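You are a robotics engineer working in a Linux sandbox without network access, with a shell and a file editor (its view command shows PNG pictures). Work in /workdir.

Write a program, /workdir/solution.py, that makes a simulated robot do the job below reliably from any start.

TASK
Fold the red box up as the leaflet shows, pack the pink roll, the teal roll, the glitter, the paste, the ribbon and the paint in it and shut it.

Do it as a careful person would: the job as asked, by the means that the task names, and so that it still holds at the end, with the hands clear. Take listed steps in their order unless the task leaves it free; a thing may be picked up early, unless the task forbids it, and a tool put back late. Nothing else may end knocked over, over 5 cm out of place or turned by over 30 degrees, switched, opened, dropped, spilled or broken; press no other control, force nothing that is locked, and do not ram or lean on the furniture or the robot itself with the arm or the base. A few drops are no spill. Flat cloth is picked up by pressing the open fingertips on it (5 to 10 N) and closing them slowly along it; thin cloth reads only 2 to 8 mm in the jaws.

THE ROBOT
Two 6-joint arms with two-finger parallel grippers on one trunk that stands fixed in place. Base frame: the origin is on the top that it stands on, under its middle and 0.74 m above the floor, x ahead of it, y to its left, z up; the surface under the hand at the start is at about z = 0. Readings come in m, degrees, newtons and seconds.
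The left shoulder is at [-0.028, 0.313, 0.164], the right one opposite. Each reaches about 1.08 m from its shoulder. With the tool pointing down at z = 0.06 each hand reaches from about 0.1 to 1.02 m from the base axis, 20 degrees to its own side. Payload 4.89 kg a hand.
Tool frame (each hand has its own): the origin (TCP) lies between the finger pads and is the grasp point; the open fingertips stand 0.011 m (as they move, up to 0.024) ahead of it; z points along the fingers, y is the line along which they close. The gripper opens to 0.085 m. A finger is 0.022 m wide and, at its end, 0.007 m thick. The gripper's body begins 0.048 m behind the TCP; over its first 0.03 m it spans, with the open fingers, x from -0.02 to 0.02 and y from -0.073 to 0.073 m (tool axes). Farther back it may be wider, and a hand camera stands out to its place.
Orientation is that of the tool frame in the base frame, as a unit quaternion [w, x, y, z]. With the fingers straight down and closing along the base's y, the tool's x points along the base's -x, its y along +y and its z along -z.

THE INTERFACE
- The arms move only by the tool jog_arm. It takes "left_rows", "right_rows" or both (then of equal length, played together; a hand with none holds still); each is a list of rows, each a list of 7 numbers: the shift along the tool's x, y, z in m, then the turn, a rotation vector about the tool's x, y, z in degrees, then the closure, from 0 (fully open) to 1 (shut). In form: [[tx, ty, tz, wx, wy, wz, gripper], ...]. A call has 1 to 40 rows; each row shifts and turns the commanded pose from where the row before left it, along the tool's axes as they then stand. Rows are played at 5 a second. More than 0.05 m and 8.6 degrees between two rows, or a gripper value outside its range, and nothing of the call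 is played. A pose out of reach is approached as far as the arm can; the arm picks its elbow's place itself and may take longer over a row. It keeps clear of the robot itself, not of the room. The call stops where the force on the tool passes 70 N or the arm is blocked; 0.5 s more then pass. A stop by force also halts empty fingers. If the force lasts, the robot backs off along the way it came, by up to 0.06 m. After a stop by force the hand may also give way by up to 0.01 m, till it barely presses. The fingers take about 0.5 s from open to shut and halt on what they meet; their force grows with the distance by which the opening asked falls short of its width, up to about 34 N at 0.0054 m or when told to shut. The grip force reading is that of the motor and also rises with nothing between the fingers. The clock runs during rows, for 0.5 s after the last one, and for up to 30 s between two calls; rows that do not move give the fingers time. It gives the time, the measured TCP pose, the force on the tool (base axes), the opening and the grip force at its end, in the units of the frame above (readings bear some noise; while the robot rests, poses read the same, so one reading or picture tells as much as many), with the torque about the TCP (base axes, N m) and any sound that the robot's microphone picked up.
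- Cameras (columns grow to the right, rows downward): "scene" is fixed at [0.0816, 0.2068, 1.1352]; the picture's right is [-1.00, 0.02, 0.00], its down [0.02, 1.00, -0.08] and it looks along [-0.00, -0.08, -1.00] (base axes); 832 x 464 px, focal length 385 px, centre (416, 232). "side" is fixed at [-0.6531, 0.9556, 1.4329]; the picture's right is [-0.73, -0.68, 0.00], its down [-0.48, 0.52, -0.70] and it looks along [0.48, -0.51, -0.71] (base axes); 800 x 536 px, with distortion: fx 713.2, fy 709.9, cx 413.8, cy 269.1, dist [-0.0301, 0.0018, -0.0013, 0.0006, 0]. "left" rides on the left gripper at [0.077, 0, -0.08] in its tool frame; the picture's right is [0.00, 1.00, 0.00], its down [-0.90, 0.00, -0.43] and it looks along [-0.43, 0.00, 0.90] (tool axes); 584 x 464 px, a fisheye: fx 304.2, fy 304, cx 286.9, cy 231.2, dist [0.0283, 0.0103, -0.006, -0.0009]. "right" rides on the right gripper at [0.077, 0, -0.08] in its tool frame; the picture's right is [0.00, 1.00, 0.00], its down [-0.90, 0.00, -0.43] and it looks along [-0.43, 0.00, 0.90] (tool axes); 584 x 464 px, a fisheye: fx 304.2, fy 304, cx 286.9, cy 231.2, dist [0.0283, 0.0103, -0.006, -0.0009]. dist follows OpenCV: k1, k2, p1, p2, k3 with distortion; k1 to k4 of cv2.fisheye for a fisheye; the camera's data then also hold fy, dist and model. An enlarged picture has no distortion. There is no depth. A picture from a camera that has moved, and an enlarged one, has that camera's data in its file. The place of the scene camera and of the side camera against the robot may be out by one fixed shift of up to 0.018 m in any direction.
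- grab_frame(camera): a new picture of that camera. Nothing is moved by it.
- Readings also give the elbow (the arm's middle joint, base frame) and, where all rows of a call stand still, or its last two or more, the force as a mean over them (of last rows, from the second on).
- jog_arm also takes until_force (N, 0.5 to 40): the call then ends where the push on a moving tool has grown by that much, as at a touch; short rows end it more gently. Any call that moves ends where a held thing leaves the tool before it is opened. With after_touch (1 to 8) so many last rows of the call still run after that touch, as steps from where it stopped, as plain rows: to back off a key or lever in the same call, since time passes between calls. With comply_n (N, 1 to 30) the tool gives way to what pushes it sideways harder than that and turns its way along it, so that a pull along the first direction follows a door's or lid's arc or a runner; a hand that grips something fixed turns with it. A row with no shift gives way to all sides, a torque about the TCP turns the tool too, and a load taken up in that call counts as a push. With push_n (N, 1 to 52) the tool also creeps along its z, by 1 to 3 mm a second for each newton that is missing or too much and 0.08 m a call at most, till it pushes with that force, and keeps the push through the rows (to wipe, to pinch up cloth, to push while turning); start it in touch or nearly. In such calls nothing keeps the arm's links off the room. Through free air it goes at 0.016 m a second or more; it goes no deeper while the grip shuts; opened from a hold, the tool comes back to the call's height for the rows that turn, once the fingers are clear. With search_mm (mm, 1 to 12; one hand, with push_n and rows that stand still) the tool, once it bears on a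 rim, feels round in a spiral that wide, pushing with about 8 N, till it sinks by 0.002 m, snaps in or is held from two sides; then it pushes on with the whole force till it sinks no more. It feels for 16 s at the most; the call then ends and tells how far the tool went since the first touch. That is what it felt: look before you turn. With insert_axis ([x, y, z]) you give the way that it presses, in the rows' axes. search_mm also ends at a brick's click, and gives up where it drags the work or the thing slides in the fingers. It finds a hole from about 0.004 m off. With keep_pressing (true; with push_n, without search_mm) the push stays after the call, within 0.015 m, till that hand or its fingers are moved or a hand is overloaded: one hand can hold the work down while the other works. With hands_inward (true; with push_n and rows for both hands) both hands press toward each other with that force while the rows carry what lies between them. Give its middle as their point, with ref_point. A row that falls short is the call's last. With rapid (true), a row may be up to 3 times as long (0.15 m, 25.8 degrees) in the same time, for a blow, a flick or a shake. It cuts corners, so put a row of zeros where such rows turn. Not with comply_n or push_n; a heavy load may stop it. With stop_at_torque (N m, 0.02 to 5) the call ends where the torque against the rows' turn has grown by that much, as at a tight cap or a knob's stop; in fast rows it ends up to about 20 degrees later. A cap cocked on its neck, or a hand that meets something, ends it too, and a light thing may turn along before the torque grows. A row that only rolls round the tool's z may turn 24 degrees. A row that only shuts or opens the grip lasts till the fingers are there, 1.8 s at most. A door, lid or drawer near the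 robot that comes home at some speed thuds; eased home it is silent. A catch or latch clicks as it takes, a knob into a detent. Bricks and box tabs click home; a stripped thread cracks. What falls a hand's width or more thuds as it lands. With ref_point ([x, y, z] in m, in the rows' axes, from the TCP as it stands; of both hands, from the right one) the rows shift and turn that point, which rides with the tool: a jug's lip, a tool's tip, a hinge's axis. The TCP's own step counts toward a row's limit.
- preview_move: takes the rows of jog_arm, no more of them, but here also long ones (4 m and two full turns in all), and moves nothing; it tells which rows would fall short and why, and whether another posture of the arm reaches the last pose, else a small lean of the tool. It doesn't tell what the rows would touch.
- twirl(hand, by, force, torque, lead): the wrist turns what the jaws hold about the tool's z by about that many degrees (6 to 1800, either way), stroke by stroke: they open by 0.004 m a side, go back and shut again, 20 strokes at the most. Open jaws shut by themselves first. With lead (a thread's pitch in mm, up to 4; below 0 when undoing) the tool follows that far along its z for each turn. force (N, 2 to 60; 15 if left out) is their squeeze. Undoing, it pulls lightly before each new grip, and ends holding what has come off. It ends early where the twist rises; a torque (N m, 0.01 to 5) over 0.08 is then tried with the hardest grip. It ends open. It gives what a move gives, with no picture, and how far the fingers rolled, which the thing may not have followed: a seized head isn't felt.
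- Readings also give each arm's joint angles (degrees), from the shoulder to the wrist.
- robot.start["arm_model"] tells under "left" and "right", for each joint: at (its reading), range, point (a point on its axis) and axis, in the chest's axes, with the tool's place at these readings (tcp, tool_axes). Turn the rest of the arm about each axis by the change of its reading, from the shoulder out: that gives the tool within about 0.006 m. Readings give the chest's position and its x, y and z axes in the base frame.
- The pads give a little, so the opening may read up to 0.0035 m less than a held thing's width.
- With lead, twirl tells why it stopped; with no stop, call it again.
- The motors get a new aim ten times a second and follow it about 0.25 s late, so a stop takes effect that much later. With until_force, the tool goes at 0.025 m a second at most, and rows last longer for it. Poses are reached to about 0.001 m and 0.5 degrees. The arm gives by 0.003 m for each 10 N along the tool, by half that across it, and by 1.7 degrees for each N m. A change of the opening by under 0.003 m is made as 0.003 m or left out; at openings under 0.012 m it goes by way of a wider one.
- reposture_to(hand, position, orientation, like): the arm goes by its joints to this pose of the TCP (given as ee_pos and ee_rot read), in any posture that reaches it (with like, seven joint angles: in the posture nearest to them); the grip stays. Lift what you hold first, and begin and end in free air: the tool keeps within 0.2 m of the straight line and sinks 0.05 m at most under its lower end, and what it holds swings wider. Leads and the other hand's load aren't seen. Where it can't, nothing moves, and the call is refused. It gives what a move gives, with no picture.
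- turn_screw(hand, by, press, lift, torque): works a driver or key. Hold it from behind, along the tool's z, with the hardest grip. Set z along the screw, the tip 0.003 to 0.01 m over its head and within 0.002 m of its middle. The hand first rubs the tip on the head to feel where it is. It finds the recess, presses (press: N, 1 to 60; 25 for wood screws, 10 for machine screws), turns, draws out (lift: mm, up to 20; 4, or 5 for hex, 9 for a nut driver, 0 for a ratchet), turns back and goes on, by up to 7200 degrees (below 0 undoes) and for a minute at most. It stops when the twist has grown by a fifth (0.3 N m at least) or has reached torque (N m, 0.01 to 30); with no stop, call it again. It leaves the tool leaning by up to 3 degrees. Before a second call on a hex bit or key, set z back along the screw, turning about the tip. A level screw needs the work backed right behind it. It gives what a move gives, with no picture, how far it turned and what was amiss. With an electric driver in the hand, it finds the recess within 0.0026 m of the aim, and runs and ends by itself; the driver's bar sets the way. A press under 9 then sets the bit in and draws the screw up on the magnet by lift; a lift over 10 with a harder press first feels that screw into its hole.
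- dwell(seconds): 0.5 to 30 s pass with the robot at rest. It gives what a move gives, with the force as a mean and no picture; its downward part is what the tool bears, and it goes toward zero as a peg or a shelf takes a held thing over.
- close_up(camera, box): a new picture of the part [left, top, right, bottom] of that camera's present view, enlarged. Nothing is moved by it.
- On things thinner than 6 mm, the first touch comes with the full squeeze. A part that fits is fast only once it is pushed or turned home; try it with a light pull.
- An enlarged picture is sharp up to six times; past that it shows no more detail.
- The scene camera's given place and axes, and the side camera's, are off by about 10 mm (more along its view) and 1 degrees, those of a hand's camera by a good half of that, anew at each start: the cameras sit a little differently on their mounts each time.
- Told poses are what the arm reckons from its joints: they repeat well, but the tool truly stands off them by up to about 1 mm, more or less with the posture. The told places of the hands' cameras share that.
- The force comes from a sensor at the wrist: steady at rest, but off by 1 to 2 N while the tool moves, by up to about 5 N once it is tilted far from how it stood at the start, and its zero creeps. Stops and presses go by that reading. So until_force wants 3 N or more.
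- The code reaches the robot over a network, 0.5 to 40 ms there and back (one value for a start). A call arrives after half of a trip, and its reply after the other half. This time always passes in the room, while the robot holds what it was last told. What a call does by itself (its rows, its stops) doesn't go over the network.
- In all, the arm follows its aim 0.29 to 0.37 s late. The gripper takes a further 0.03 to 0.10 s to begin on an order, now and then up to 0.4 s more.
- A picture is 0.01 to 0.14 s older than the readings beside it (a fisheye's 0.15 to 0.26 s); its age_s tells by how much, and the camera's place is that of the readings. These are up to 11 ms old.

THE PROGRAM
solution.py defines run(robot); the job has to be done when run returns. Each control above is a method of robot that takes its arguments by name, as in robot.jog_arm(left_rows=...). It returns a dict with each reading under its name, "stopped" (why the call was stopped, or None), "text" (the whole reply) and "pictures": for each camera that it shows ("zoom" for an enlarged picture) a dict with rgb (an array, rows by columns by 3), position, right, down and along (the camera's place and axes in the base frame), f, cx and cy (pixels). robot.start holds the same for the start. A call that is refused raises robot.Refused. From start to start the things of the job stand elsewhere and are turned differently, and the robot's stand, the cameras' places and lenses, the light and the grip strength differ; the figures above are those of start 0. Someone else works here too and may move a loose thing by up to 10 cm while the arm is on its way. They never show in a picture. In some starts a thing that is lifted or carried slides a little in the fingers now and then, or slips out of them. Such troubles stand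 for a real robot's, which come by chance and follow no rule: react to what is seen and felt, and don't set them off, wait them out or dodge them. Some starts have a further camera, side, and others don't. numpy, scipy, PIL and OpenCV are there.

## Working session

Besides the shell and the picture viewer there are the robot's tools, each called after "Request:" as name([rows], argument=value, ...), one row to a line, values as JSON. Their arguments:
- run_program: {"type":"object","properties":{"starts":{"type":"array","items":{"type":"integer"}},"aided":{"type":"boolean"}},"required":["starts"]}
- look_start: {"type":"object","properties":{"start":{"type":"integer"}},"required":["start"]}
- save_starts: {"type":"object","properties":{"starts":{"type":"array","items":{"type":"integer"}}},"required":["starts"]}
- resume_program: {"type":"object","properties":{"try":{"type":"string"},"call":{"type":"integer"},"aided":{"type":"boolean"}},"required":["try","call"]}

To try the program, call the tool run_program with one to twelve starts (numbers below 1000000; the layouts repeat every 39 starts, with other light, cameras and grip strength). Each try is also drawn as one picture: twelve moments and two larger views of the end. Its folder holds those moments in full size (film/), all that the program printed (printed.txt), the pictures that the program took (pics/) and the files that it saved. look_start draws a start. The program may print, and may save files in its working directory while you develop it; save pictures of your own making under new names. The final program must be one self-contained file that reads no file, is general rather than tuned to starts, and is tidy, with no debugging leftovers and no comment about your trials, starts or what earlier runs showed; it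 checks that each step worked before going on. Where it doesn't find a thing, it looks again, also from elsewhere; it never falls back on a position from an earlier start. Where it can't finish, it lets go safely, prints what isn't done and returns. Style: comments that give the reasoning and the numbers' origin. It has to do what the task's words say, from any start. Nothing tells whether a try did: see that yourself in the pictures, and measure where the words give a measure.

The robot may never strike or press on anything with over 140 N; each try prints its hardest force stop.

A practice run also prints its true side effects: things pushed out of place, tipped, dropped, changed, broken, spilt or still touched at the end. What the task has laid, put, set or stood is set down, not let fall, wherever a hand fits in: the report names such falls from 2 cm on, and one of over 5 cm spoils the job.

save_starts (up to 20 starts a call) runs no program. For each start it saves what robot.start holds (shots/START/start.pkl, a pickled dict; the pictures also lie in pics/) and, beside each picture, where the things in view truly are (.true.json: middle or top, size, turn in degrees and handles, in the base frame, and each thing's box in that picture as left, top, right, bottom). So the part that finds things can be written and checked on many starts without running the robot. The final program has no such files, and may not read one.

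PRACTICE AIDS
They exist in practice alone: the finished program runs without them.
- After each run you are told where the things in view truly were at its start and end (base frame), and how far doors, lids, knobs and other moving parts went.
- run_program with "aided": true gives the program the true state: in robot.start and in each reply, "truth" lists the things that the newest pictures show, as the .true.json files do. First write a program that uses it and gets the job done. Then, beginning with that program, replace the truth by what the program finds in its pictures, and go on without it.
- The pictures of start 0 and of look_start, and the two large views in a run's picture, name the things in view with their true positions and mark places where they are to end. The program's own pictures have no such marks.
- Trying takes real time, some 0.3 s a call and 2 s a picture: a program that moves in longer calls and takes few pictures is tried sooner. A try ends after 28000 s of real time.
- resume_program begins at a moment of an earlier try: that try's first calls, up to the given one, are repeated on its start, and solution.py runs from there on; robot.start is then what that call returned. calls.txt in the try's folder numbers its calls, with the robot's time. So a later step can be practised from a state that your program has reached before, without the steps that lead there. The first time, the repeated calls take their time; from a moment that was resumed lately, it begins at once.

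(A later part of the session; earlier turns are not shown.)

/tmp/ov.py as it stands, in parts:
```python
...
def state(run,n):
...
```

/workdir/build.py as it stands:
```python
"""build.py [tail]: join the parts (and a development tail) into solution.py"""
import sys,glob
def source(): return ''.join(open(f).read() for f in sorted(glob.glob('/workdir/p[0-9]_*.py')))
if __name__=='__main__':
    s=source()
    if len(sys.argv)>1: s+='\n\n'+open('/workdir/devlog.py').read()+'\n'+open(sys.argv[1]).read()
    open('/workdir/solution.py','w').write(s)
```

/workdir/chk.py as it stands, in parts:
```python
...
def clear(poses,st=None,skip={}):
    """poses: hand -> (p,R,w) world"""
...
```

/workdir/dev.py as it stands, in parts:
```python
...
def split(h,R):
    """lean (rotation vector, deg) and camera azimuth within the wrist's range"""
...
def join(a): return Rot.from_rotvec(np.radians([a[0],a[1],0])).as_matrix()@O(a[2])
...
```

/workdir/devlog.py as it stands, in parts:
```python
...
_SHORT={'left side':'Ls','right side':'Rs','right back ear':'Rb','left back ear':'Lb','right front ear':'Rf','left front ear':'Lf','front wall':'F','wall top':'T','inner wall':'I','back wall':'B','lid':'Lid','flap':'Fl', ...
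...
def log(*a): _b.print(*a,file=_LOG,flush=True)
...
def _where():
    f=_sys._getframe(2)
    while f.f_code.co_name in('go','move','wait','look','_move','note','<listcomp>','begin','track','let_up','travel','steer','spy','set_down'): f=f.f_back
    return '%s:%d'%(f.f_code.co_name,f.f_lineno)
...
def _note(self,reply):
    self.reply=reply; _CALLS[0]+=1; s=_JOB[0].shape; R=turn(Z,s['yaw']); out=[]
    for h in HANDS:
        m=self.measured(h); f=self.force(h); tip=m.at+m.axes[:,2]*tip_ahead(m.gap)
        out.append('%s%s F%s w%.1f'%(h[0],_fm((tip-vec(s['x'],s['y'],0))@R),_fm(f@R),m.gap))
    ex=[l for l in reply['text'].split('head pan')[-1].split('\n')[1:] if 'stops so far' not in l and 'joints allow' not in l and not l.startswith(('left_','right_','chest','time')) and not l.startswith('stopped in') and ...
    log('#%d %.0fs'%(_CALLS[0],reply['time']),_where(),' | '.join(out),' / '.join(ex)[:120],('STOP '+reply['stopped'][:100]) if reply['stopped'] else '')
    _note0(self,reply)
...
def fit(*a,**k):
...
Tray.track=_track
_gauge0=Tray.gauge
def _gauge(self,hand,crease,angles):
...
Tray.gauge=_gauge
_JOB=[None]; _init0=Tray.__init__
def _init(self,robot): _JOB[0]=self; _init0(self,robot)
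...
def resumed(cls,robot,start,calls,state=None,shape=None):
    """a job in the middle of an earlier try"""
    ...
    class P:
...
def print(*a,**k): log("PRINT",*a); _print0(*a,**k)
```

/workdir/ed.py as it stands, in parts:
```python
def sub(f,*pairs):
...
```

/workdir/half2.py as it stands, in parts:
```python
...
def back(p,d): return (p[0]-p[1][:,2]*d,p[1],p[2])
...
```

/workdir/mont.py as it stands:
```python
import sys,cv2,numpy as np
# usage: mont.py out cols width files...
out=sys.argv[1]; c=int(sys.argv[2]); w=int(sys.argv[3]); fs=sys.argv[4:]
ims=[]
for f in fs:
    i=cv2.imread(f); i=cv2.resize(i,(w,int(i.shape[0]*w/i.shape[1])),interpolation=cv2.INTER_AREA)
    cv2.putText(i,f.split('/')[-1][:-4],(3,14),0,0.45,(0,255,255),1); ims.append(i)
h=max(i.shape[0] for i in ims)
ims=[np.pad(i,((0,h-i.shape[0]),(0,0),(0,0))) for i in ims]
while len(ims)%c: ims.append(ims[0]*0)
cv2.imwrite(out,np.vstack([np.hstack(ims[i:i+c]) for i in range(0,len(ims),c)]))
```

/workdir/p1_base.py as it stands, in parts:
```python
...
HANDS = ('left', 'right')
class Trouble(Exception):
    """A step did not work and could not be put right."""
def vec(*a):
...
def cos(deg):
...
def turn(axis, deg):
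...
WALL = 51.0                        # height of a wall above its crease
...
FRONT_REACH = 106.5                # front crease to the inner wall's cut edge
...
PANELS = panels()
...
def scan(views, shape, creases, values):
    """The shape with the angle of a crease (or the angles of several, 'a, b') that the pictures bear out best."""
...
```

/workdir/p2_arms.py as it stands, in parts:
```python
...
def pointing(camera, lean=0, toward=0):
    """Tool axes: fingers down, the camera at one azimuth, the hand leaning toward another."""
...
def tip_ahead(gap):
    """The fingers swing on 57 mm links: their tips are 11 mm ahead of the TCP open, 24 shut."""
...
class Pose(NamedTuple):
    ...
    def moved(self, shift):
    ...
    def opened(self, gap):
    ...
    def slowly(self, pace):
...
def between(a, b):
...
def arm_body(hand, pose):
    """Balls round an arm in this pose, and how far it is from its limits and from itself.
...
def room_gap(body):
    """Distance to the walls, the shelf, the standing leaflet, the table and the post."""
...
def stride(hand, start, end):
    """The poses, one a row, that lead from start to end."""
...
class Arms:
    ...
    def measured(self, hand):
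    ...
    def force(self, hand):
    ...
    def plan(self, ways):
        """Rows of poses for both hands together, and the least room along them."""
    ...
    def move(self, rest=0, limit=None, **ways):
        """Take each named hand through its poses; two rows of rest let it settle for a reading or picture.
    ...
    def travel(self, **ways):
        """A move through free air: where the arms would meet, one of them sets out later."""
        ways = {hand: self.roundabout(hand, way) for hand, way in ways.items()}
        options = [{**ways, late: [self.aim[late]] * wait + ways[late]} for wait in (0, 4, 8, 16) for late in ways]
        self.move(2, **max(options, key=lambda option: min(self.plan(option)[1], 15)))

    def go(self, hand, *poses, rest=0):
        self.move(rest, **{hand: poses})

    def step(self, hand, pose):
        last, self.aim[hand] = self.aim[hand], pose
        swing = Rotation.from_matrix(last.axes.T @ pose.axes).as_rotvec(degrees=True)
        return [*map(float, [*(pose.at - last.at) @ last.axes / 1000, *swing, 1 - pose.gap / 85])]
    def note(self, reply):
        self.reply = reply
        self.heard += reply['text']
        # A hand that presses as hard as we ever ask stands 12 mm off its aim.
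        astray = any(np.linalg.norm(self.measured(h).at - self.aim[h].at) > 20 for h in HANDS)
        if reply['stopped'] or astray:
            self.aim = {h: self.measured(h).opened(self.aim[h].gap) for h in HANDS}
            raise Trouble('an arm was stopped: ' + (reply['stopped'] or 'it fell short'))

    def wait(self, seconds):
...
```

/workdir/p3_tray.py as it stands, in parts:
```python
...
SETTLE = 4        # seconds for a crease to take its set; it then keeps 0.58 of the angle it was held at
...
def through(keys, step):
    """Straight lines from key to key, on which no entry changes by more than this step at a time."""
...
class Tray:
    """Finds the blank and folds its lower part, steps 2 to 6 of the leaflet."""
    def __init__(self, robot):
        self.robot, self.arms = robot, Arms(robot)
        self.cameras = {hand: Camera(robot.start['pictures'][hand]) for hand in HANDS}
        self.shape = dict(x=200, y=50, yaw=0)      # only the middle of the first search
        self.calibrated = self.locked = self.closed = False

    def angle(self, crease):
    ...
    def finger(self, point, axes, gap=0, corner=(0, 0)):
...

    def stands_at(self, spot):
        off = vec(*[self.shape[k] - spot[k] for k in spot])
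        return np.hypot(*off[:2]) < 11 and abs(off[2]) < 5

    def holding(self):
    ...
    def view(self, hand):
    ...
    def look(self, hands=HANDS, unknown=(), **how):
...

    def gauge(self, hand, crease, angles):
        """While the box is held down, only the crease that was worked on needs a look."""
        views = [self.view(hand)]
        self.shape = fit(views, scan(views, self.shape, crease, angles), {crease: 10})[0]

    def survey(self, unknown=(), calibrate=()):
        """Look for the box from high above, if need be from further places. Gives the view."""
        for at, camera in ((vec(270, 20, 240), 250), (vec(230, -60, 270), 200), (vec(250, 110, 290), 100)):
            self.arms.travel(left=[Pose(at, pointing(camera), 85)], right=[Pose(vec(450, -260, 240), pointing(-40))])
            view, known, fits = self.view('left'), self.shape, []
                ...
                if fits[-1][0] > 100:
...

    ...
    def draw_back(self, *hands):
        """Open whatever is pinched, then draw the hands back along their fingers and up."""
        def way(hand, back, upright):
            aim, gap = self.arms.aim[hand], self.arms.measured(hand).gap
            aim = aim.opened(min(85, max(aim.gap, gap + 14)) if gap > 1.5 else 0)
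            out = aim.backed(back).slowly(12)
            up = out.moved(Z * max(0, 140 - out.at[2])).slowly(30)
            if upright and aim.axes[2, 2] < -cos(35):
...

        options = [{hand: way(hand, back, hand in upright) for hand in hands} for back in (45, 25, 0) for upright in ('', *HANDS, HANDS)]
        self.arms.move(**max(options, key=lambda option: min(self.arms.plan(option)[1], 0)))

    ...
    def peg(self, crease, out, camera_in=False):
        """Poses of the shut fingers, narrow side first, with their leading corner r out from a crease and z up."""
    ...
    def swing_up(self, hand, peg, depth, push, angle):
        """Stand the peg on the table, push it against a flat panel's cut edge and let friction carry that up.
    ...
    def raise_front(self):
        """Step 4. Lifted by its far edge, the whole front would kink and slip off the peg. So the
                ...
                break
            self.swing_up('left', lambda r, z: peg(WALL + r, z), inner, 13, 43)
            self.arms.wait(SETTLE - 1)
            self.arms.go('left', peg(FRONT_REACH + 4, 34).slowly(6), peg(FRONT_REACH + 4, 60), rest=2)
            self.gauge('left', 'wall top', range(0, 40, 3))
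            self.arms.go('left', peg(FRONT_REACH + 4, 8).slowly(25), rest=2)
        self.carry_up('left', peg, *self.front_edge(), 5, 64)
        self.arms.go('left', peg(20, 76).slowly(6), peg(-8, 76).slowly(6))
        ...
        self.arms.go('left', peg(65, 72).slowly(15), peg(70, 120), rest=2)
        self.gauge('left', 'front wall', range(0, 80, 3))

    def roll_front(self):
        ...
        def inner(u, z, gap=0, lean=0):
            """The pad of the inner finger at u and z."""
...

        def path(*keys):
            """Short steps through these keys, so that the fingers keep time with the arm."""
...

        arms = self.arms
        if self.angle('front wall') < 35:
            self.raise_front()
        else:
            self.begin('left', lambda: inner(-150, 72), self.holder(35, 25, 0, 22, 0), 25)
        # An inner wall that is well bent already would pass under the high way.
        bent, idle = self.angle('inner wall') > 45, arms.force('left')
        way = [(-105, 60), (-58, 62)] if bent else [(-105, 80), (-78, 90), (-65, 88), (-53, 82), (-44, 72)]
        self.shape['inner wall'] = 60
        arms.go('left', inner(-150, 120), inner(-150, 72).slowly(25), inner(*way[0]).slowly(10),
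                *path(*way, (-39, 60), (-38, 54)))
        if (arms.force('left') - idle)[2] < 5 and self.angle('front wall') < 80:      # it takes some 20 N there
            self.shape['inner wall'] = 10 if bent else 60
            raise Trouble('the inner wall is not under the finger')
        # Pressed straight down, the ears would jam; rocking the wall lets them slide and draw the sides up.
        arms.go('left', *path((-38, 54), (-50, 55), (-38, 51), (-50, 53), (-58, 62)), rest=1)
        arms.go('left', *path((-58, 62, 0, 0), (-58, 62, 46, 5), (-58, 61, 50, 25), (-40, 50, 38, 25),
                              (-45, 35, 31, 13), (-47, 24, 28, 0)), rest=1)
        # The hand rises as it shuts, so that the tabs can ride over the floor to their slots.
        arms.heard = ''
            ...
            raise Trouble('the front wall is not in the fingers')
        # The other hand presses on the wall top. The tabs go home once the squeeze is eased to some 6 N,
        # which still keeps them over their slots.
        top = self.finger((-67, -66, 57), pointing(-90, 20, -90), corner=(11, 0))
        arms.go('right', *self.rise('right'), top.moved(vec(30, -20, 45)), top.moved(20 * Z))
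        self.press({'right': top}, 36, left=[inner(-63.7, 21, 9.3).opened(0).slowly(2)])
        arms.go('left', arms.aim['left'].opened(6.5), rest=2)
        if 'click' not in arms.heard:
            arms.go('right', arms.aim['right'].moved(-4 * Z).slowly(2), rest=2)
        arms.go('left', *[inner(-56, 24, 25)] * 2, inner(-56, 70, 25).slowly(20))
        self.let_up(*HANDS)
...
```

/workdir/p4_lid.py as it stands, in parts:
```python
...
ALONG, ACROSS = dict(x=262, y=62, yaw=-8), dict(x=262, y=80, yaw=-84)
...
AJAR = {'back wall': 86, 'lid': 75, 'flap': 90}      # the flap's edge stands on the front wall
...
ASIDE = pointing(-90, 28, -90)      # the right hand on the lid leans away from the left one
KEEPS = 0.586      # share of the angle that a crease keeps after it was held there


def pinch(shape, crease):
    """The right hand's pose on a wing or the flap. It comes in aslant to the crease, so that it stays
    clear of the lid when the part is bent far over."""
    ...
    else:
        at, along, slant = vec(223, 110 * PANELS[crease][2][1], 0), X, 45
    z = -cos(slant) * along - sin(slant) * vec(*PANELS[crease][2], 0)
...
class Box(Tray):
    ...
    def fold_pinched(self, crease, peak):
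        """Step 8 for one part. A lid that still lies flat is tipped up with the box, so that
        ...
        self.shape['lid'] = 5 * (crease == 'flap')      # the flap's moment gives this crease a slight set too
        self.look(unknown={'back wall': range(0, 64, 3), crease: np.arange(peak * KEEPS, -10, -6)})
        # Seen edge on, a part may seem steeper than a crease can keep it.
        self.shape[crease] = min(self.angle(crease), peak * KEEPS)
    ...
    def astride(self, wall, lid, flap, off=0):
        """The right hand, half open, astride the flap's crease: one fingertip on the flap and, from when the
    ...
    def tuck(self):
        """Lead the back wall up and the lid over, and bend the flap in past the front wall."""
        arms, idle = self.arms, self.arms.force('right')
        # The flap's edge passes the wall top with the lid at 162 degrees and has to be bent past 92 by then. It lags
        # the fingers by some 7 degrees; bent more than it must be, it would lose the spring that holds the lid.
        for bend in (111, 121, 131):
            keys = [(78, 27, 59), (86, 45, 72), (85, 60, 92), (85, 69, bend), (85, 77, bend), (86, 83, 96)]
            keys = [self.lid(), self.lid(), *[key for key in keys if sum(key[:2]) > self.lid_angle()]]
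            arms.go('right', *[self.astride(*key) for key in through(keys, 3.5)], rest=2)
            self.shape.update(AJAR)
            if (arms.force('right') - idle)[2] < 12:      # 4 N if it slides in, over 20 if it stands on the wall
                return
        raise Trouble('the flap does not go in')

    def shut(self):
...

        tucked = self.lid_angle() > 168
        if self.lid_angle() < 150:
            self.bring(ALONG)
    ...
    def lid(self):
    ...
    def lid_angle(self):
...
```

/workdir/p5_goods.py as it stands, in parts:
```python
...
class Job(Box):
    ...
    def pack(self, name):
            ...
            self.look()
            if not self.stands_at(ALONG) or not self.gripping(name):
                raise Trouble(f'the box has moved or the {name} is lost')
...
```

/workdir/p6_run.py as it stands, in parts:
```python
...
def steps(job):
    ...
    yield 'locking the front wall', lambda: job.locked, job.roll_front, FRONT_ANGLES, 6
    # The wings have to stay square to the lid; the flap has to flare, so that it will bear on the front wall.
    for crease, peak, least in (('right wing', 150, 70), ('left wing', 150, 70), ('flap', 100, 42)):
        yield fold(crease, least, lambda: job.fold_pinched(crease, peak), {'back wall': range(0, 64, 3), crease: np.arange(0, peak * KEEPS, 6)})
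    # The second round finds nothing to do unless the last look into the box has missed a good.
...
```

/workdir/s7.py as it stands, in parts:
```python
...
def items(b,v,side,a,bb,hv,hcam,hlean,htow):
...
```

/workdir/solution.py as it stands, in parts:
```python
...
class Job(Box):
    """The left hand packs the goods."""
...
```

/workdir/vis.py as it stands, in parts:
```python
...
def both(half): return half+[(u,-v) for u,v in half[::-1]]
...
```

```bash
cd /workdir && cat > /tmp/k.py <<'E'
exec(open('/tmp/ov.py').read())
s,c,aim=state('054_start55',255)
j=Job.__new__(Job)
for name,sh in (('55',s),('ALONG',{**s,**ALONG})):
    j.shape=sh
    keys=[(78, 27, 59), (86, 45, 72), (85, 60, 92), (85, 69, 111), (85, 77, 111), (86, 83, 96)]
    keys=[j.lid(),j.lid(),*keys]; K=through(keys,3.5); P=[j.astride(*k) for k in K]
    hold=j.finger((-68, 48, 55), pointing(172, 12, 140), corner=(-9, 0))
    print(name); n=0; last=P[0]
    for k,p in zip(K,P):
        n+=len(stride('right',last,p)); last=p
        b,spare=arm_body('right',p); bl,_=arm_body('left',hold)
        if n>22 or name=='x': print(n,np.round(k),'spare %.0f room %.0f wallY %.0f other %.0f'%(spare,room_gap(b),(b[:,1]+540-b[:,3]).min(),between(b,bl)),np.round((p.at+p.axes[:,2]*tip_ahead(32)-vec(sh['x'],sh['y'],0))@turn(Z,sh['yaw'])))
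    break
E
python3 /tmp/k.py; grep -h "tuck:" runs/05[24]*/log.txt | cut -c1-140 | head -30
```

```text
55
23 [85. 55. 85.] spare 123 room 46 wallY 46 other 60 [-23. -22. 130.]
24 [85. 58. 89.] spare 118 room 47 wallY 47 other 57 [-25. -22. 125.]
25 [85. 60. 92.] spare 114 room 50 wallY 50 other 54 [-27. -22. 120.]
26 [85. 62. 95.] spare 111 room 52 wallY 52 other 53 [-28. -22. 117.]
27 [85. 63. 98.] spare 109 room 55 wallY 55 other 51 [-29. -22. 114.]
28 [ 85.  64. 102.] spare 106 room 55 wallY 55 other 50 [-30. -22. 111.]
29 [ 85.  66. 105.] spare 104 room 55 wallY 55 other 49 [-31. -22. 108.]
30 [ 85.  68. 108.] spare 102 room 55 wallY 55 other 47 [-31. -22. 105.]
31 [ 85.  69. 111.] spare 100 room 55 wallY 55 other 45 [-31. -22. 102.]
32 [ 85.  72. 111.] spare 96 room 55 wallY 55 other 42 [-34. -22.  96.]
33 [ 85.  74. 111.] spare 93 room 55 wallY 55 other 41 [-36. -22.  91.]
34 [ 85.  77. 111.] spare 91 room 55 wallY 55 other 40 [-37. -22.  86.]
35 [ 85.  78. 108.] spare 90 room 55 wallY 55 other 40 [-39. -22.  84.]
36 [ 85.  79. 105.] spare 89 room 55 wallY 55 other 39 [-40. -22.  81.]
37 [ 86.  81. 102.] spare 89 room 54 wallY 55 other 38 [-42. -22.  79.]
38 [86. 82. 99.] spare 88 room 52 wallY 55 other 37 [-43. -22.  77.]
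39 [86. 83. 96.] spare 87 room 51 wallY 55 other 36 [-44. -22.  74.]
#326 751s tuck:1023 l(-75.3 49.5 52.6) F(-3.5 3.8 23.6) w0.0 | r(-43.8 -22.5 73.2) F(2.9 -1.3 3.4) w33.1  
#327 752s tuck:1023 l(-75.2 49.5 52.6) F(-3.1 3.6 23.6) w0.0 | r(-43.9 -22.4 72.9) F(1.6 0.1 3.1) w33.1  
#240 509s tuck:1023 l(-75.6 48.8 52.6) F(-3.0 4.3 26.3) w0.0 | r(-45.0 -21.8 75.1) F(0.3 0.5 0.5) w31.9  
#241 510s tuck:1023 l(-75.6 48.8 52.6) F(-3.1 4.2 26.2) w0.0 | r(-45.0 -21.8 75.1) F(0.3 0.1 0.2) w31.9  
#235 508s tuck:1023 l(-75.7 48.6 52.9) F(-4.4 5.8 27.1) w0.0 | r(-43.6 -22.9 74.0) F(-2.5 -1.4 -0.2) w34.0  
#236 509s tuck:1023 l(-75.7 48.6 52.9) F(-4.6 5.8 27.2) w0.0 | r(-43.6 -22.9 74.0) F(-2.6 -1.4 -0.7) w34.0  
#234 516s tuck:1023 l(-76.1 49.3 52.7) F(-1.4 2.5 25.4) w0.0 | r(-42.4 -22.0 73.8) F(-1.3 -0.9 2.5) w33.7  
#235 516s tuck:1023 l(-76.1 49.2 52.7) F(-1.1 2.6 25.6) w0.0 | r(-42.5 -22.0 73.8) F(-1.3 -0.9 2.5) w33.7  
#237 523s tuck:1023 l(-75.8 49.3 52.9) F(-2.2 3.5 26.7) w0.0 | r(-44.7 -22.1 71.9) F(-0.2 -0.1 0.6) w32.5  
#238 524s tuck:1023 l(-75.8 49.2 52.9) F(-1.8 3.1 26.2) w0.0 | r(-44.6 -22.0 72.0) F(-0.3 -0.4 -0.4) w32.5  
#275 593s tuck:1023 l(-74.5 49.7 53.2) F(-3.4 2.9 25.0) w0.0 | r(-44.6 -22.6 73.4) F(-1.9 0.3 1.5) w33.4  
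#266 608s tuck:1023 l(-74.5 48.5 53.1) F(-1.7 3.0 24.9) w0.0 | r(-44.0 -23.5 73.5) F(0.2 2.9 3.1) w33.2  
#267 609s tuck:1023 l(-74.5 48.4 53.1) F(-1.6 3.0 24.7) w0.0 | r(-44.1 -23.5 73.3) F(0.1 2.6 3.0) w33.2  
#240 529s tuck:1023 l(-75.1 49.5 52.9) F(-3.1 3.5 27.0) w0.0 | r(-44.3 -23.8 74.2) F(-2.4 1.2 4.3) w32.0  
#241 530s tuck:1023 l(-75.1 49.4 52.9) F(-3.0 3.5 27.1) w0.0 | r(-44.2 -23.8 74.0) F(-2.8 1.0 3.9) w32.0  
#257 579s tuck:1023 l(-76.2 49.0 54.0) F(-2.7 1.3 2.6) w0.0 | r(-22.4 -23.6 134.3) F(0.6 -5.4 8.1) w35.5  STOP stopped in row 33 (right hand
#236 519s tuck:1023 l(-74.3 48.0 53.3) F(-2.7 4.1 25.7) w0.0 | r(-44.8 -20.7 73.2) F(-4.0 -0.6 0.2) w32.0  
#237 520s tuck:1023 l(-74.2 48.0 53.3) F(-2.5 4.1 25.8) w0.0 | r(-44.8 -20.7 73.2) F(-3.9 -0.5 0.4) w32.0  
#239 535s tuck:1023 l(-76.1 49.0 52.8) F(-2.0 2.8 27.9) w0.0 | r(-44.9 -22.3 73.6) F(-2.4 -0.6 2.4) w33.2  
#240 536s tuck:1023 l(-76.0 49.0 52.8) F(-2.0 3.0 27.8) w0.0 | r(-44.8 -22.3 73.6) F(-2.1 -0.3 2.2) w33.2  
```

```bash
cd /workdir && cat > t6.py <<'E'
def T(j,cams=('left','right','scene')):
    for c in cams:
        r=j.robot.grab_frame(camera=c); _CALLS[0]+=1
        for t in r.get('truth') or []: _TRUTH[t['name'].replace('red box ','').replace('lid wing','wing').replace('lid flap','flap')]=t
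    b=_TRUTH.get('red box'); p=_TRUTH.get('paint')
    log('     TRUE',b and b['centre'],p and (p['centre'],p.get('tilt')),' '.join('%s=%.0f'%(k,_TRUTH[n]['now']) for n,k in _SHORT.items() if n in _TRUTH and abs(_TRUTH[n]['now'])>1)); _TRUTH.clear()
def run(robot):
    j=resumed(Job,robot,55,256,'054_start55/state_255.pkl'); a=j.arms
    a.aim['left']=a.aim['left'].opened(0).moved(-a.force('left')/vec(5,5,3.3))
    a.aim['right']=j.astride(*j.lid(),12)
    keys=[j.lid(),j.lid(),(78, 27, 59), (86, 45, 72), (85, 60, 92), (85, 69, 111), (85, 77, 111), (86, 83, 96)]
    K=through(keys,3.5); T(j)
    for lo,hi in ((0,13),(13,19),(19,23),(23,26),(26,29),(29,32)):
        a.go('right',*[j.astride(*k) for k in K[lo:hi]],rest=1); log(K[hi-1]); T(j)
        if np.linalg.norm(a.force('right'))>25: break
E
python3 build.py t6.py
```

```text
(no output)
```

Request:
resume_program(try="054_start55", call=256, aided=true)

```text
start 55: the program ran to its end; ended at 579 s after 15 calls; force stops 0; side effects: kit box roll is still touched; kit box lid is still touched; kit box flap is still touched; picture: runs/058_start55/film.png
truly, at the start (base frame, m): red box middle [0.154, 0.094, 0.002], turned -83.0 degrees; roll middle [0.071, -0.129, 0.017], turned -103.0 degrees; red box inside top [0.156, 0.094, 0.003], turned -83.0 degrees; roll middle [0.054, -0.203, 0.017], turned -103.0 degrees; glitter middle [0.141, -0.145, 0.018], turned -103.0 degrees; paste middle [0.124, -0.219, 0.018], turned -103.0 degrees; ribbon middle [0.211, -0.162, 0.017], turned -103.0 degrees; paint middle [0.194, -0.236, 0.017], turned -103.0 degrees; crimper leaflet middle [0.634, -0.15, 0.633], turned -90.0 degrees; red box right lid wing middle [0.357, 0.016, 0.002],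 turned to 0.0 degrees (shut 90.0, open 0.0); red box right back ear middle [0.263, -0.006, 0.002], turned to 0.0 degrees (shut 90.0, open 0.0); board of kit goods middle [0.132, -0.182, 0.004], turned -103.0 degrees; red box lid middle [0.342, 0.116, 0.002], turned to 0.0 degrees (shut 90.0, open 0.0); red box lid flap middle [0.429, 0.126, 0.002], turned to 0.0 degrees (shut 90.0, open 0.0); red box back wall middle [0.25, 0.105, 0.002], turned to -0.0 degrees (shut 90.0, open 0.0); red box right side middle [0.167, -0.018, 0.002], turned to -0.0 degrees (shut 90.0, open 0.0)
truly, at the end (base frame, m): red box middle [0.27, 0.058, 0.001], turned -100.0 degrees; roll middle [0.281, 0.113, 0.012], turned 158.0 degrees; red box inside top [0.272, 0.058, 0.003], turned -100.0 degrees; roll middle [0.262, 0.005, 0.012], turned -53.0 degrees; glitter middle [0.241, 0.094, 0.012], turned -98.0 degrees; paste middle [0.233, 0.038, 0.012], turned -98.0 degrees; ribbon middle [0.319, 0.085, 0.012], turned -96.0 degrees; paint middle [0.315, 0.025, 0.012], turned -101.0 degrees; red box lid flap middle [0.238, 0.064, 0.139], turned to 89.6 degrees (shut 90.0, open 0.0); red box left front ear middle [0.213, 0.127, 0.028], turned to 90.1 degrees (shut 90.0, open 0.0); red box wall top middle [0.204, 0.069, 0.053], turned to 77.8 degrees (shut 90.0, open 0.0); red box front wall middle [0.2, 0.07, 0.027], turned to 90.5 degrees (shut 90.0, open 0.0); red box inner wall middle [0.207, 0.069, 0.029], turned to 101.3 degrees (shut 90.0, open 0.0); red box lid middle [0.297, 0.054, 0.103], turned to 40.6 degrees (shut 90.0, open 0.0); red box right lid wing middle [0.267, -0.027, 0.092], turned to 81.4 degrees (shut 90.0, open 0.0); red box left lid wing middle [0.295, 0.139, 0.092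], turned to 86.1 degrees (shut 90.0, open 0.0)
truly, parts that move: red box right lid wing turns from 90 (shut) to 0 (open) degrees: 0 at the start, 0 to 147 on the way, 81.4 at the end; red box right back ear turns from 90 (shut) to 0 (open) degrees: 0 at the start, -11.8 to 155 on the way, 87.9 at the end; red box lid turns from 90 (shut) to 0 (open) degrees: 0 at the start, -1.1 to 40.7 on the way, 40.6 at the end; red box lid flap turns from 90 (shut) to 0 (open) degrees: 0 at the start, -21.2 to 98.6 on the way, 89.6 at the end; red box back wall turns from 90 (shut) to 0 (open) degrees: -0 at the start, -0 to 38.5 on the way, 36.6 at the end; red box right side turns from 90 (shut) to 0 (open) degrees: -0 at the start, -0 to 140.3 on the way, 91.5 at the end; red box left back ear turns from 90 (shut) to 0 (open) degrees: 0 at the start, -0.6 to 156.1 on the way, 88.5 at the end; red box left lid wing turns from 90 (shut) to 0 (open) degrees: 0 at the start, 0 to 149.5 on the way, 86.1 at the end
```

```bash
cd /workdir && cut -c1-200 runs/058_start55/log.txt; ls runs/058_start55/pics | tail -8
```

```text
     TRUE [0.27, 0.059, 0.002] ([0.316, 0.025, 0.012], 0) Ls=89 Rf=90 Lf=90 F=90 T=78 I=101 Fl=56
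#260 575s run:1436 l(-75.8 48.8 53.3) F(-3.4 4.0 21.9) w0.0 | r(48.9 -23.1 184.3) F(-0.8 1.0 1.8) w33.1  
[78. 27. 59.]
     TRUE [0.27, 0.058, 0.002] ([0.315, 0.025, 0.012], 0) Ls=89 Lf=90 F=90 T=78 I=101 Lid=10 Fl=71 Rw=85
#264 577s run:1436 l(-75.6 48.7 53.3) F(-2.9 4.0 21.8) w0.0 | r(-11.5 -23.1 149.2) F(-2.0 1.6 3.7) w33.1  
[86. 45. 72.]
     TRUE [0.27, 0.058, 0.002] ([0.315, 0.025, 0.012], 0) Lf=90 F=90 T=78 I=101 Lid=39 Fl=75 Rw=85 Lw=86
#268 579s run:1436 l(-75.7 48.6 53.2) F(-3.0 3.6 21.7) w0.0 | r(-18.2 -22.6 141.2) F(7.3 -1.6 25.0) w35.5  
[85.33333333 55.         85.33333333]
     TRUE [0.27, 0.058, 0.001] ([0.315, 0.025, 0.012], 0) Lf=90 F=90 T=78 I=101 Lid=41 Fl=90 Rw=81 Lw=86
310_scene.json
310_scene.png
312_left.json
312_left.png
313_right.json
313_right.png
314_scene.json
314_scene.png
```

```bash
cd /workdir && python3 mont.py /tmp/o.png 2 584 runs/058_start55/pics/312_left.png runs/058_start55/pics/313_right.png runs/058_start55/pics/308_left.png runs/058_start55/pics/309_right.png; grep -h "LOOK shut:10[0-9][0-9] ok" runs/05[24]*/log.txt | grep -o "Rw=.*" | tr '\n' '|'; grep -c . /dev/null; for r in runs/05[24]*; do grep -o "Rw=[0-9]*\[[0-9]*\]" $r/log.txt | tail -1 | tr '\n' ' '; grep -o "Lw=[0-9]*\[[0-9]*\]" $r/log.txt | tail -1| tr '\n' '|'; done
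```

```text
Rw=83[85] Lw=86[86]|Rw=81[88] Lw=86|Rw=83[85] Lw=90[86]|Rw=79[88] Lw=90|Rw=85[86] Lw=82[85]|Rw=79[88] Lw=82|Rw=84[85] Lw=83[86]|Rw=80[88] Lw=83|Rw=83[85] Lw=87[86]|Rw=81[88] Lw=87|Rw=85[86] Lw=88[86]|Rw=80[88] Lw=88|Rw=82[85] Lw=84[86]|Rw=80[88] Lw=84|Rw=84[86] Lw=84[86]|Rw=81[88] Lw=84|Rw=84[86] Lw=85[86]|Rw=82[88] Lw=85|Rw=82[85] Lw=84[86]|Rw=79[88] Lw=84|Rw=85[86] Lw=87[86]|Rw=79[88] Lw=87[88]|Rw=79[88] Lw=87[88]|Rw=79[88] Lw=87[88]|Rw=85[86] Lw=83|Rw=82[86] Lw=88[86]|Rw=81[88] Lw=88|Rw=83[85] Lw=87[86]|Rw=79[88] Lw=87|Rw=85[85] Lw=83[85]|Rw=80[88] Lw=83|Rw=84[85] Lw=84[86]|Rw=80[88] Lw=84|Rw=83[85] Lw=88[86]|Rw=82[88] Lw=88|Rw=82[85] Lw=84[86]|Rw=79[88] Lw=84|Rw=83[86] Lw=87[86]|Rw=83[88] Lw=87|Rw=84[86] Lw=85[86]|Rw=80[88] Lw=85|Rw=82[85] Lw=86|Rw=84[86] Lw=89[86]|Rw=80[88] Lw=89|Rw=84[85] Lw=90[86]|Rw=81[88] Lw=90|0
Rw=81[88] Lw=86[86]|Rw=79[88] Lw=90[86]|Rw=79[88] Lw=82[85]|Rw=80[88] Lw=83[86]|Rw=81[88] Lw=87[86]|Rw=80[88] Lw=88[86]|Rw=80[88] Lw=84[86]|Rw=81[88] Lw=84[86]|Rw=82[88] Lw=85[86]|Rw=79[88] Lw=84[86]|Rw=79[88] Lw=87[88]|Rw=82[88] Lw=83[88]|Rw=81[88] Lw=88[86]|Rw=79[88] Lw=87[86]|Rw=80[88] Lw=83[85]|Rw=80[88] Lw=84[86]|Rw=82[88] Lw=88[86]|Rw=79[88] Lw=84[86]|Rw=83[88] Lw=87[86]|Rw=85[85] Lw=88[85]|Rw=80[88] Lw=85[86]|Rw=82[81] Lw=86[86]|Rw=80[88] Lw=89[86]|Rw=81[88] Lw=90[86]|
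```

View /tmp/o.png

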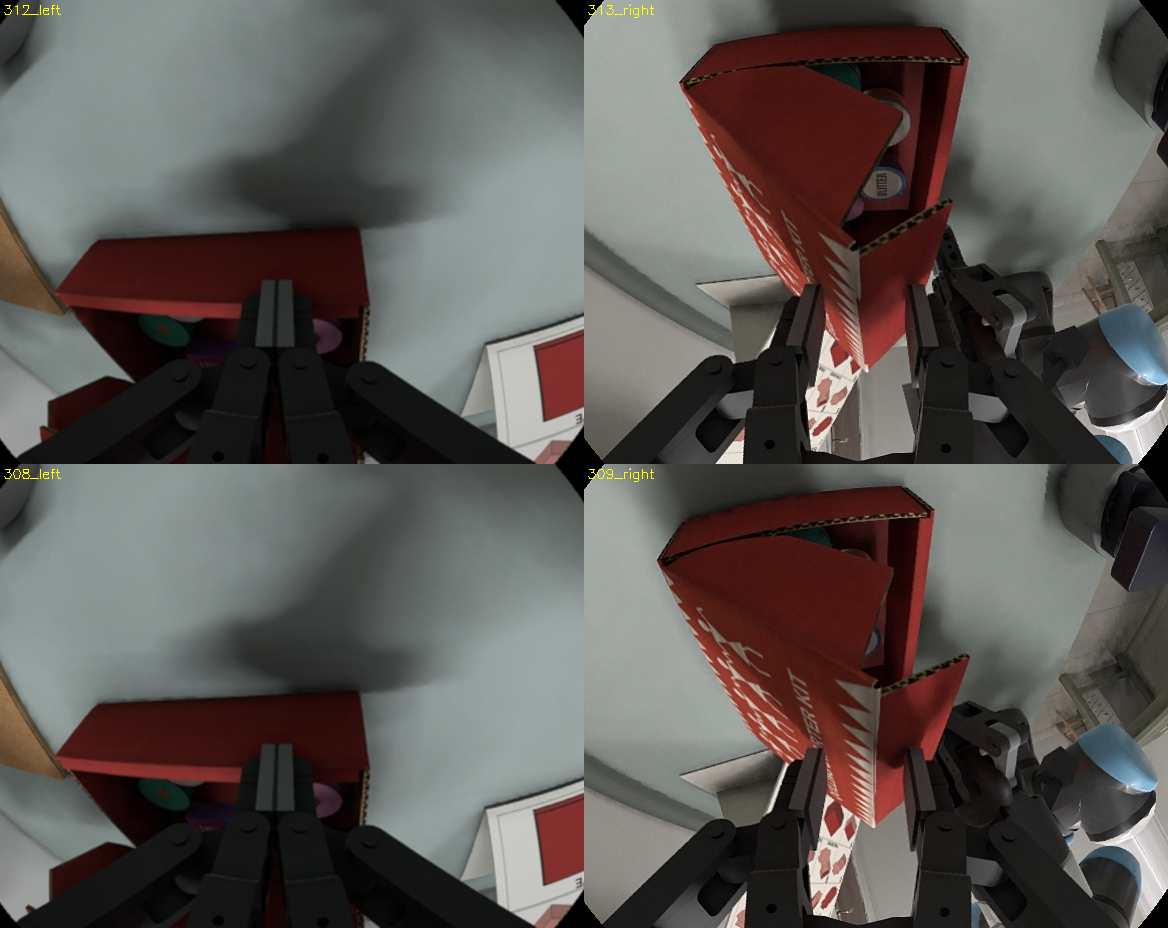

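```bash
cd /workdir && python3 - <<'E'
from ed import sub
sub('p2_arms.py',
('''        self.move(2, **max(options, key=lambda option: min(self.plan(option)[1], 15)))
''','''        self.move(2, **max(options, key=lambda option: min(self.plan(option)[1], 15)))
        # Rows are steps from the robot's own aim. After trouble ours may be out, which shows here in free air.
        for hand in ways:
            aim, there = self.aim[hand], self.measured(hand)
            if np.linalg.norm(there.at - aim.at) > 2.5 or np.trace(there.axes.T @ aim.axes) < 1 + 2 * cos(1.5):
                self.aim[hand] = there.opened(aim.gap)
                self.go(hand, aim, rest=2)
'''),
('''        # A hand that presses as hard as we ever ask stands 12 mm off its aim.
        astray = any(np.linalg.norm(self.measured(h).at - self.aim[h].at) > 20 for h in HANDS)
        if reply['stopped'] or astray:
''','''        if reply['stopped'] or 'out of reach' in reply['text']:
'''))
sub('p3_tray.py',
('''    def stands_at(self, spot):
        off = vec(*[self.shape[k] - spot[k] for k in spot])
        return np.hypot(*off[:2]) < 11 and abs(off[2]) < 5
''','''    def stands_at(self, spot, within=11):
        off = vec(*[self.shape[k] - spot[k] for k in spot])
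        return np.hypot(*off[:2]) < within and abs(off[2]) < 0.45 * within
'''),
('''        self.calibrated = self.locked = self.closed = False
''','''        self.calibrated = self.rolled = self.locked = self.splayed = self.closed = False
'''),
('right=[Pose(vec(450, -260, 240), pointing(-40))])','right=[Pose(vec(450, -260, 240), pointing(-40), 30)])'),
('''        """Open whatever is pinched, then draw the hands back along their fingers and up."""
        def way(hand, back, upright):''','''        """Open whatever is pinched, then draw the hands back along their fingers and up.

        If there is room, they rise above the lid, whose flap sweeps 215 mm high as it springs back."""
        def way(hand, back, upright, height):'''),
('max(0, 140 - out.at[2])','max(0, height - out.at[2])'),
('''        options = [{hand: way(hand, back, hand in upright) for hand in hands} for back in (45, 25, 0) for upright in ('', *HANDS, HANDS)]
''','''        options = [{hand: way(hand, back, hand in upright, height) for hand in hands}
                   for height in (245, 140)[self.angle('back wall') < 20:] for back in (45, 25, 0) for upright in ('', *HANDS, HANDS)]
'''),
('''            self.swing_up('left', lambda r, z: peg(WALL + r, z), inner, 13, 43)
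            self.arms.wait(SETTLE - 1)
            self.arms.go('left', peg(FRONT_REACH + 4, 34).slowly(6), peg(FRONT_REACH + 4, 60), rest=2)
            self.gauge('left', 'wall top', range(0, 40, 3))
            self.arms.go('left', peg(FRONT_REACH + 4, 8).slowly(25), rest=2)
''','''            idle = self.arms.force('left')
            self.swing_up('left', lambda r, z: peg(WALL + r, z), inner, 13, 43)
            self.arms.wait(SETTLE - 1)
            # An edge that has come along bears on the peg with 4 to 15 N, and then keeps a set of 15 degrees.
            if np.linalg.norm(self.arms.force('left') - idle) > 3:
                self.shape['wall top'] = 15
            self.arms.go('left', peg(FRONT_REACH + 4, 34).slowly(6), peg(FRONT_REACH + 4, 8).slowly(13), rest=2)
'''),
('''        self.gauge('left', 'front wall', range(0, 80, 3))
''','''        # The box is still held down, so only this crease needs a look.
        views = [self.view('left')]
        self.shape = fit(views, scan(views, self.shape, 'front wall', range(0, 80, 3)), {'front wall': 10})[0]
        if self.angle('front wall') < 30:
            raise Trouble('the front wall has not come up')
'''),
('''    def gauge(self, hand, crease, angles):
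        """While the box is held down, only the crease that was worked on needs a look."""
        views = [self.view(hand)]
        self.shape = fit(views, scan(views, self.shape, crease, angles), {crease: 10})[0]

''',''),
('''        if self.angle('front wall') < 35:
            self.raise_front()''','''        if self.angle('front wall') < 30:
            self.raise_front()'''),
('''        # An inner wall that is well bent already would pass under the high way.
        bent, idle = self.angle('inner wall') > 45, arms.force('left')
        way = [(-105, 60), (-58, 62)] if bent else [(-105, 80), (-78, 90), (-65, 88), (-53, 82), (-44, 72)]
        self.shape['inner wall'] = 60
        arms.go('left', inner(-150, 120), inner(-150, 72).slowly(25), inner(*way[0]).slowly(10),
                *path(*way, (-39, 60), (-38, 54)))
        if (arms.force('left') - idle)[2] < 5 and self.angle('front wall') < 80:      # it takes some 20 N there
            self.shape['inner wall'] = 10 if bent else 60
            raise Trouble('the inner wall is not under the finger')
        # Pressed straight down, the ears would jam; rocking the wall lets them slide and draw the sides up.
        arms.go('left', *path((-38, 54), (-50, 55), (-38, 51), (-50, 53), (-58, 62)), rest=1)
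        arms.go('left', *path((-58, 62, 0, 0), (-58, 62, 46, 5), (-58, 61, 50, 25), (-40, 50, 38, 25),
                              (-45, 35, 31, 13), (-47, 24, 28, 0)), rest=1)
''','''        # Should a try fail, the next one takes the other way.
        self.rolled, self.shape['inner wall'], idle = not self.rolled, 60, arms.force('left')
        if self.rolled:
            arms.go('left', inner(-150, 120), inner(-150, 72).slowly(25), inner(-105, 80).slowly(10),
                    *path((-105, 80), (-78, 90), (-65, 88), (-53, 82), (-44, 72), (-39, 60), (-38, 54)))
            if (arms.force('left') - idle)[2] < 5:      # it takes some 25 N there
                raise Trouble('the inner wall is not under the finger')
            # Pressed straight down, the ears would jam; rocking the wall lets them slide and draw the sides up.
            arms.go('left', *path((-38, 54), (-50, 55), (-38, 51), (-50, 53), (-58, 62)), rest=1)
            way = [(-58, 62, 0, 0), (-58, 62, 46, 5), (-58, 61, 50, 25)]
        else:
            # Once rolled, the front wall rests at 52 degrees with the inner wall like a roof: reach round both.
            way = [(-62, 100, 62, 25), (-62, 60, 62, 25), (-55, 58, 50, 25)]
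            arms.go('left', inner(-150, 115), inner(*way[0]).slowly(20), rest=2)
        arms.go('left', *path(*way, (-40, 50, 38, 25), (-45, 35, 31, 13), (-47, 24, 28, 0)), rest=1)
'''),
('''        # The other hand presses on the wall top. The tabs go home once the squeeze is eased to some 6 N,
        # which still keeps them over their slots.
''','''        self.rolled = True
        # The other hand presses on the wall top. The squeeze keeps the tabs over their slots, but also
        # holds the inner wall up by friction; so it is eased, at last to the finished wall's 9.6 mm.
'''),
('''        arms.go('left', arms.aim['left'].opened(6.5), rest=2)
        if 'click' not in arms.heard:
            arms.go('right', arms.aim['right'].moved(-4 * Z).slowly(2), rest=2)
''','''        for gap in (6.5, 9.6, 0, 9.6):
            if 'click' not in arms.heard:
                arms.move(2, left=[arms.aim['left'].opened(gap)], right=[arms.aim['right'].moved(-3 * Z * (gap == 6.5))])
'''))
sub('p4_lid.py',
('vec(223, 110 * PANELS','vec(222, 114 * PANELS'),
('''KEEPS = 0.586      # share of the angle that a crease keeps after it was held there
''','''KEEPS = 0.586      # share of the angle that a crease keeps after it was held there
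# How far each part is bent, and the least that it must keep. The wings have to stay square to the lid;
# the flap has to flare, so that it will bear on the front wall.
FOLDS = (('right wing', 156, 70), ('left wing', 156, 70), ('flap', 100, 42))
'''),
('''        arms, idle = self.arms, self.arms.force('right')
        # The flap's edge''','''        def lead(*keys):
            """Whether the lid comes along freely: that takes 4 N, but over 20 where a part stands on a wall."""
            self.arms.go('right', *[self.astride(*key) for key in through([keys[0], *keys], 3.5)], rest=2)
            return (self.arms.force('right') - idle)[2] < 12

        def ahead(*keys):
            return [self.lid(), *[key for key in keys if sum(key[:2]) > self.lid_angle()]]

        # With the lid at 130 degrees, the wings enter between the sides with 2 mm to spare.
        idle, way = self.arms.force('right'), ahead((78, 27, 59), (86, 45, 72), (85, 55, 85))
        if way[1:] and not lead(*way):
            lead(*way[::-1])
            self.splayed = True
            raise Trouble('a wing does not go in')
        self.shape.update(zip(('back wall', 'lid', 'flap'), way[-1]))
        # The flap's edge'''),
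('''            keys = [(78, 27, 59), (86, 45, 72), (85, 60, 92), (85, 69, bend), (85, 77, bend), (86, 83, 96)]
            keys = [self.lid(), self.lid(), *[key for key in keys if sum(key[:2]) > self.lid_angle()]]
            arms.go('right', *[self.astride(*key) for key in through(keys, 3.5)], rest=2)
            self.shape.update(AJAR)
            if (arms.force('right') - idle)[2] < 12:      # 4 N if it slides in, over 20 if it stands on the wall
                return
''','''            free = lead(*ahead((85, 60, 92), (85, 69, bend), (85, 77, bend), (86, 83, 96)))
            self.shape.update(AJAR)
            if free:
                return
'''),
('''        tucked = self.lid_angle() > 168
''','''        if self.splayed:
            for crease, peak, _ in FOLDS:
                self.fold_pinched(crease, peak)
            self.splayed = False
        tucked = self.lid_angle() > 168
'''),
('''        self.look(unknown={'back wall': range(0, 64, 3), crease: np.arange(peak * KEEPS, -10, -6)})
''','''        # The hand that bends a wing brushes the flap back.
        self.look(unknown={'back wall': range(0, 64, 3), 'flap': range(-18, 60, 9), crease: np.arange(peak * KEEPS, -10, -6)})
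'''))
sub('p5_goods.py',("if not self.stands_at(ALONG) or","if not self.stands_at(ALONG, 16) or"))
sub('p6_run.py',
('''    # The wings have to stay square to the lid; the flap has to flare, so that it will bear on the front wall.
    for crease, peak, least in (('right wing', 150, 70), ('left wing', 150, 70), ('flap', 100, 42)):
''','''    for crease, peak, least in FOLDS:
'''))
s=open('devlog.py').read()
i=s.index('_gauge0=Tray.gauge'); k=s.index('_JOB=[None]')
s=s[:i]+s[k:]
s=s.replace("    log('#%d %.0fs'%(_CALLS[0]","    ex+=[l for l in reply['text'].split('\\n') if 'out of reach' in l]\n    log('#%d %.0fs'%(_CALLS[0]")
s=s.replace("'set_down')","'set_down','lead')")
open('devlog.py','w').write(s)
E
grep -h "LOOK fold_pinched" runs/054_start4[6-9]/log.txt | grep -o "B=.*" | head -24 | tr '\n' '|'; cat /tmp/t.py | head -40; cat /tmp/c.py | head -30; cat /tmp/w.py | head -30
```

```text
B=38 Rw=72[86]|B=37 Rw=79|B=35 Rw=85 Lw=88[86]|B=35 Fl=0[-10] Rw=90 Lw=88|B=41 Lid=0 Fl=47[56] Rw=88 Lw=85|B=37 Rw=77[86]|B=37 Rw=89|B=38 Rw=87 Lw=88[86]|B=37 Fl=0[-8] Rw=88 Lw=85|B=41 Lid=0 Fl=53[56] Rw=89 Lw=85|B=36 Rw=92[86]|B=33 Rw=86|B=37 Rw=86 Lw=88[86]|B=36 Fl=0[-7] Rw=85 Lw=84|B=35 Lid=3 Fl=54[56] Rw=83 Lw=83|B=38 Rw=81[86]|B=37 Rw=86|B=38 Rw=86 Lw=88[86]|B=37 Fl=0[-9] Rw=88 Lw=85|B=37 Lid=4 Fl=59[56] Rw=87 Lw=85|import sys,os; sys.path.insert(0,'/workdir'); os.chdir('/workdir')
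from dry2 import *
Tray.gauge=lambda s,h,c,a:s.shape.update({c:EXPECT[c]})
Tray.to_bench=lambda s:None
for dx,dy,da in((0,0,0),(-5,0,1),(-10,0,0),(10,0,0),(0,10,0),(0,-10,0),(0,0,4),(0,0,-4)):
    LOG.clear(); r=Fake(S0); j=Tray(r); j.shape=dict(x=274+dx,y=50+dy,yaw=-8+da); j.arms.aim={h:p for h,p in j.drag_tips(j.shape,HOVER).items()}
    EXPECT['side']=74
    tray(j); print((dx,dy,da),[r for r in sorted(LOG,key=lambda r:r[4])[:4]])
import sys,os; sys.path.insert(0,'/workdir'); os.chdir('/workdir')
from dry3 import *
g=Box.shut.__globals__; g['truth']=lambda *a:None
Arms.wait=lambda s,t:None
for x,y,B,L in((262,62,35,8),(258,55,52,50),(262,62,95,66),(262,62,95,80)):
    print(x,y)
    cam=172
    r=Fake(S0); j=J[0]=Job(r); j.shape=dict(T,x=x,y=y,yaw=-8,**{'back wall':B,'lid':L,'flap':56,'left wing':84,'right wing':84})
    j.arms.aim={'left':Pose(vec(x,y,140)-77*pointing(cam)[:,0],pointing(cam),70),'right':WAITING}
    j.shut()
import sys,os; sys.path.insert(0,'/workdir'); os.chdir('/workdir')
from dry3 import *
import time
s,c,aim=pickle.load(open('runs/050_start16/state_133.pkl','rb'))
r=Fake(S0); j=J[0]=Job(r); j.shape=s; j.arms.aim={h:Pose(*aim[h]) for h in HANDS}
Arms.measured=lambda s,h: s.aim[h].opened(9.3 if h=='left' and s.aim[h].gap==0 else s.aim[h].gap)
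j.withdraw(); t=time.time()
j.arms.travel(left=[Pose(vec(270,20,240),pointing(250),85)],right=[Pose(vec(450,-260,240),pointing(-40))]); print(time.time()-t)
j.shape=dict(T,x=268,y=51,yaw=-9); j.arms.aim={'left':j.finger((-67.5,5,106),pointing(90)),'right':j.finger((35,25,106),pointing(0,22,0))}
Arms.wait=lambda s,t:None
Arms.measured=lambda s,h: s.aim[h].opened((9.3 if h=='left' else 3) if s.aim[h].gap==0 else s.aim[h].gap)
j.fold_pinched('right wing',150)
```

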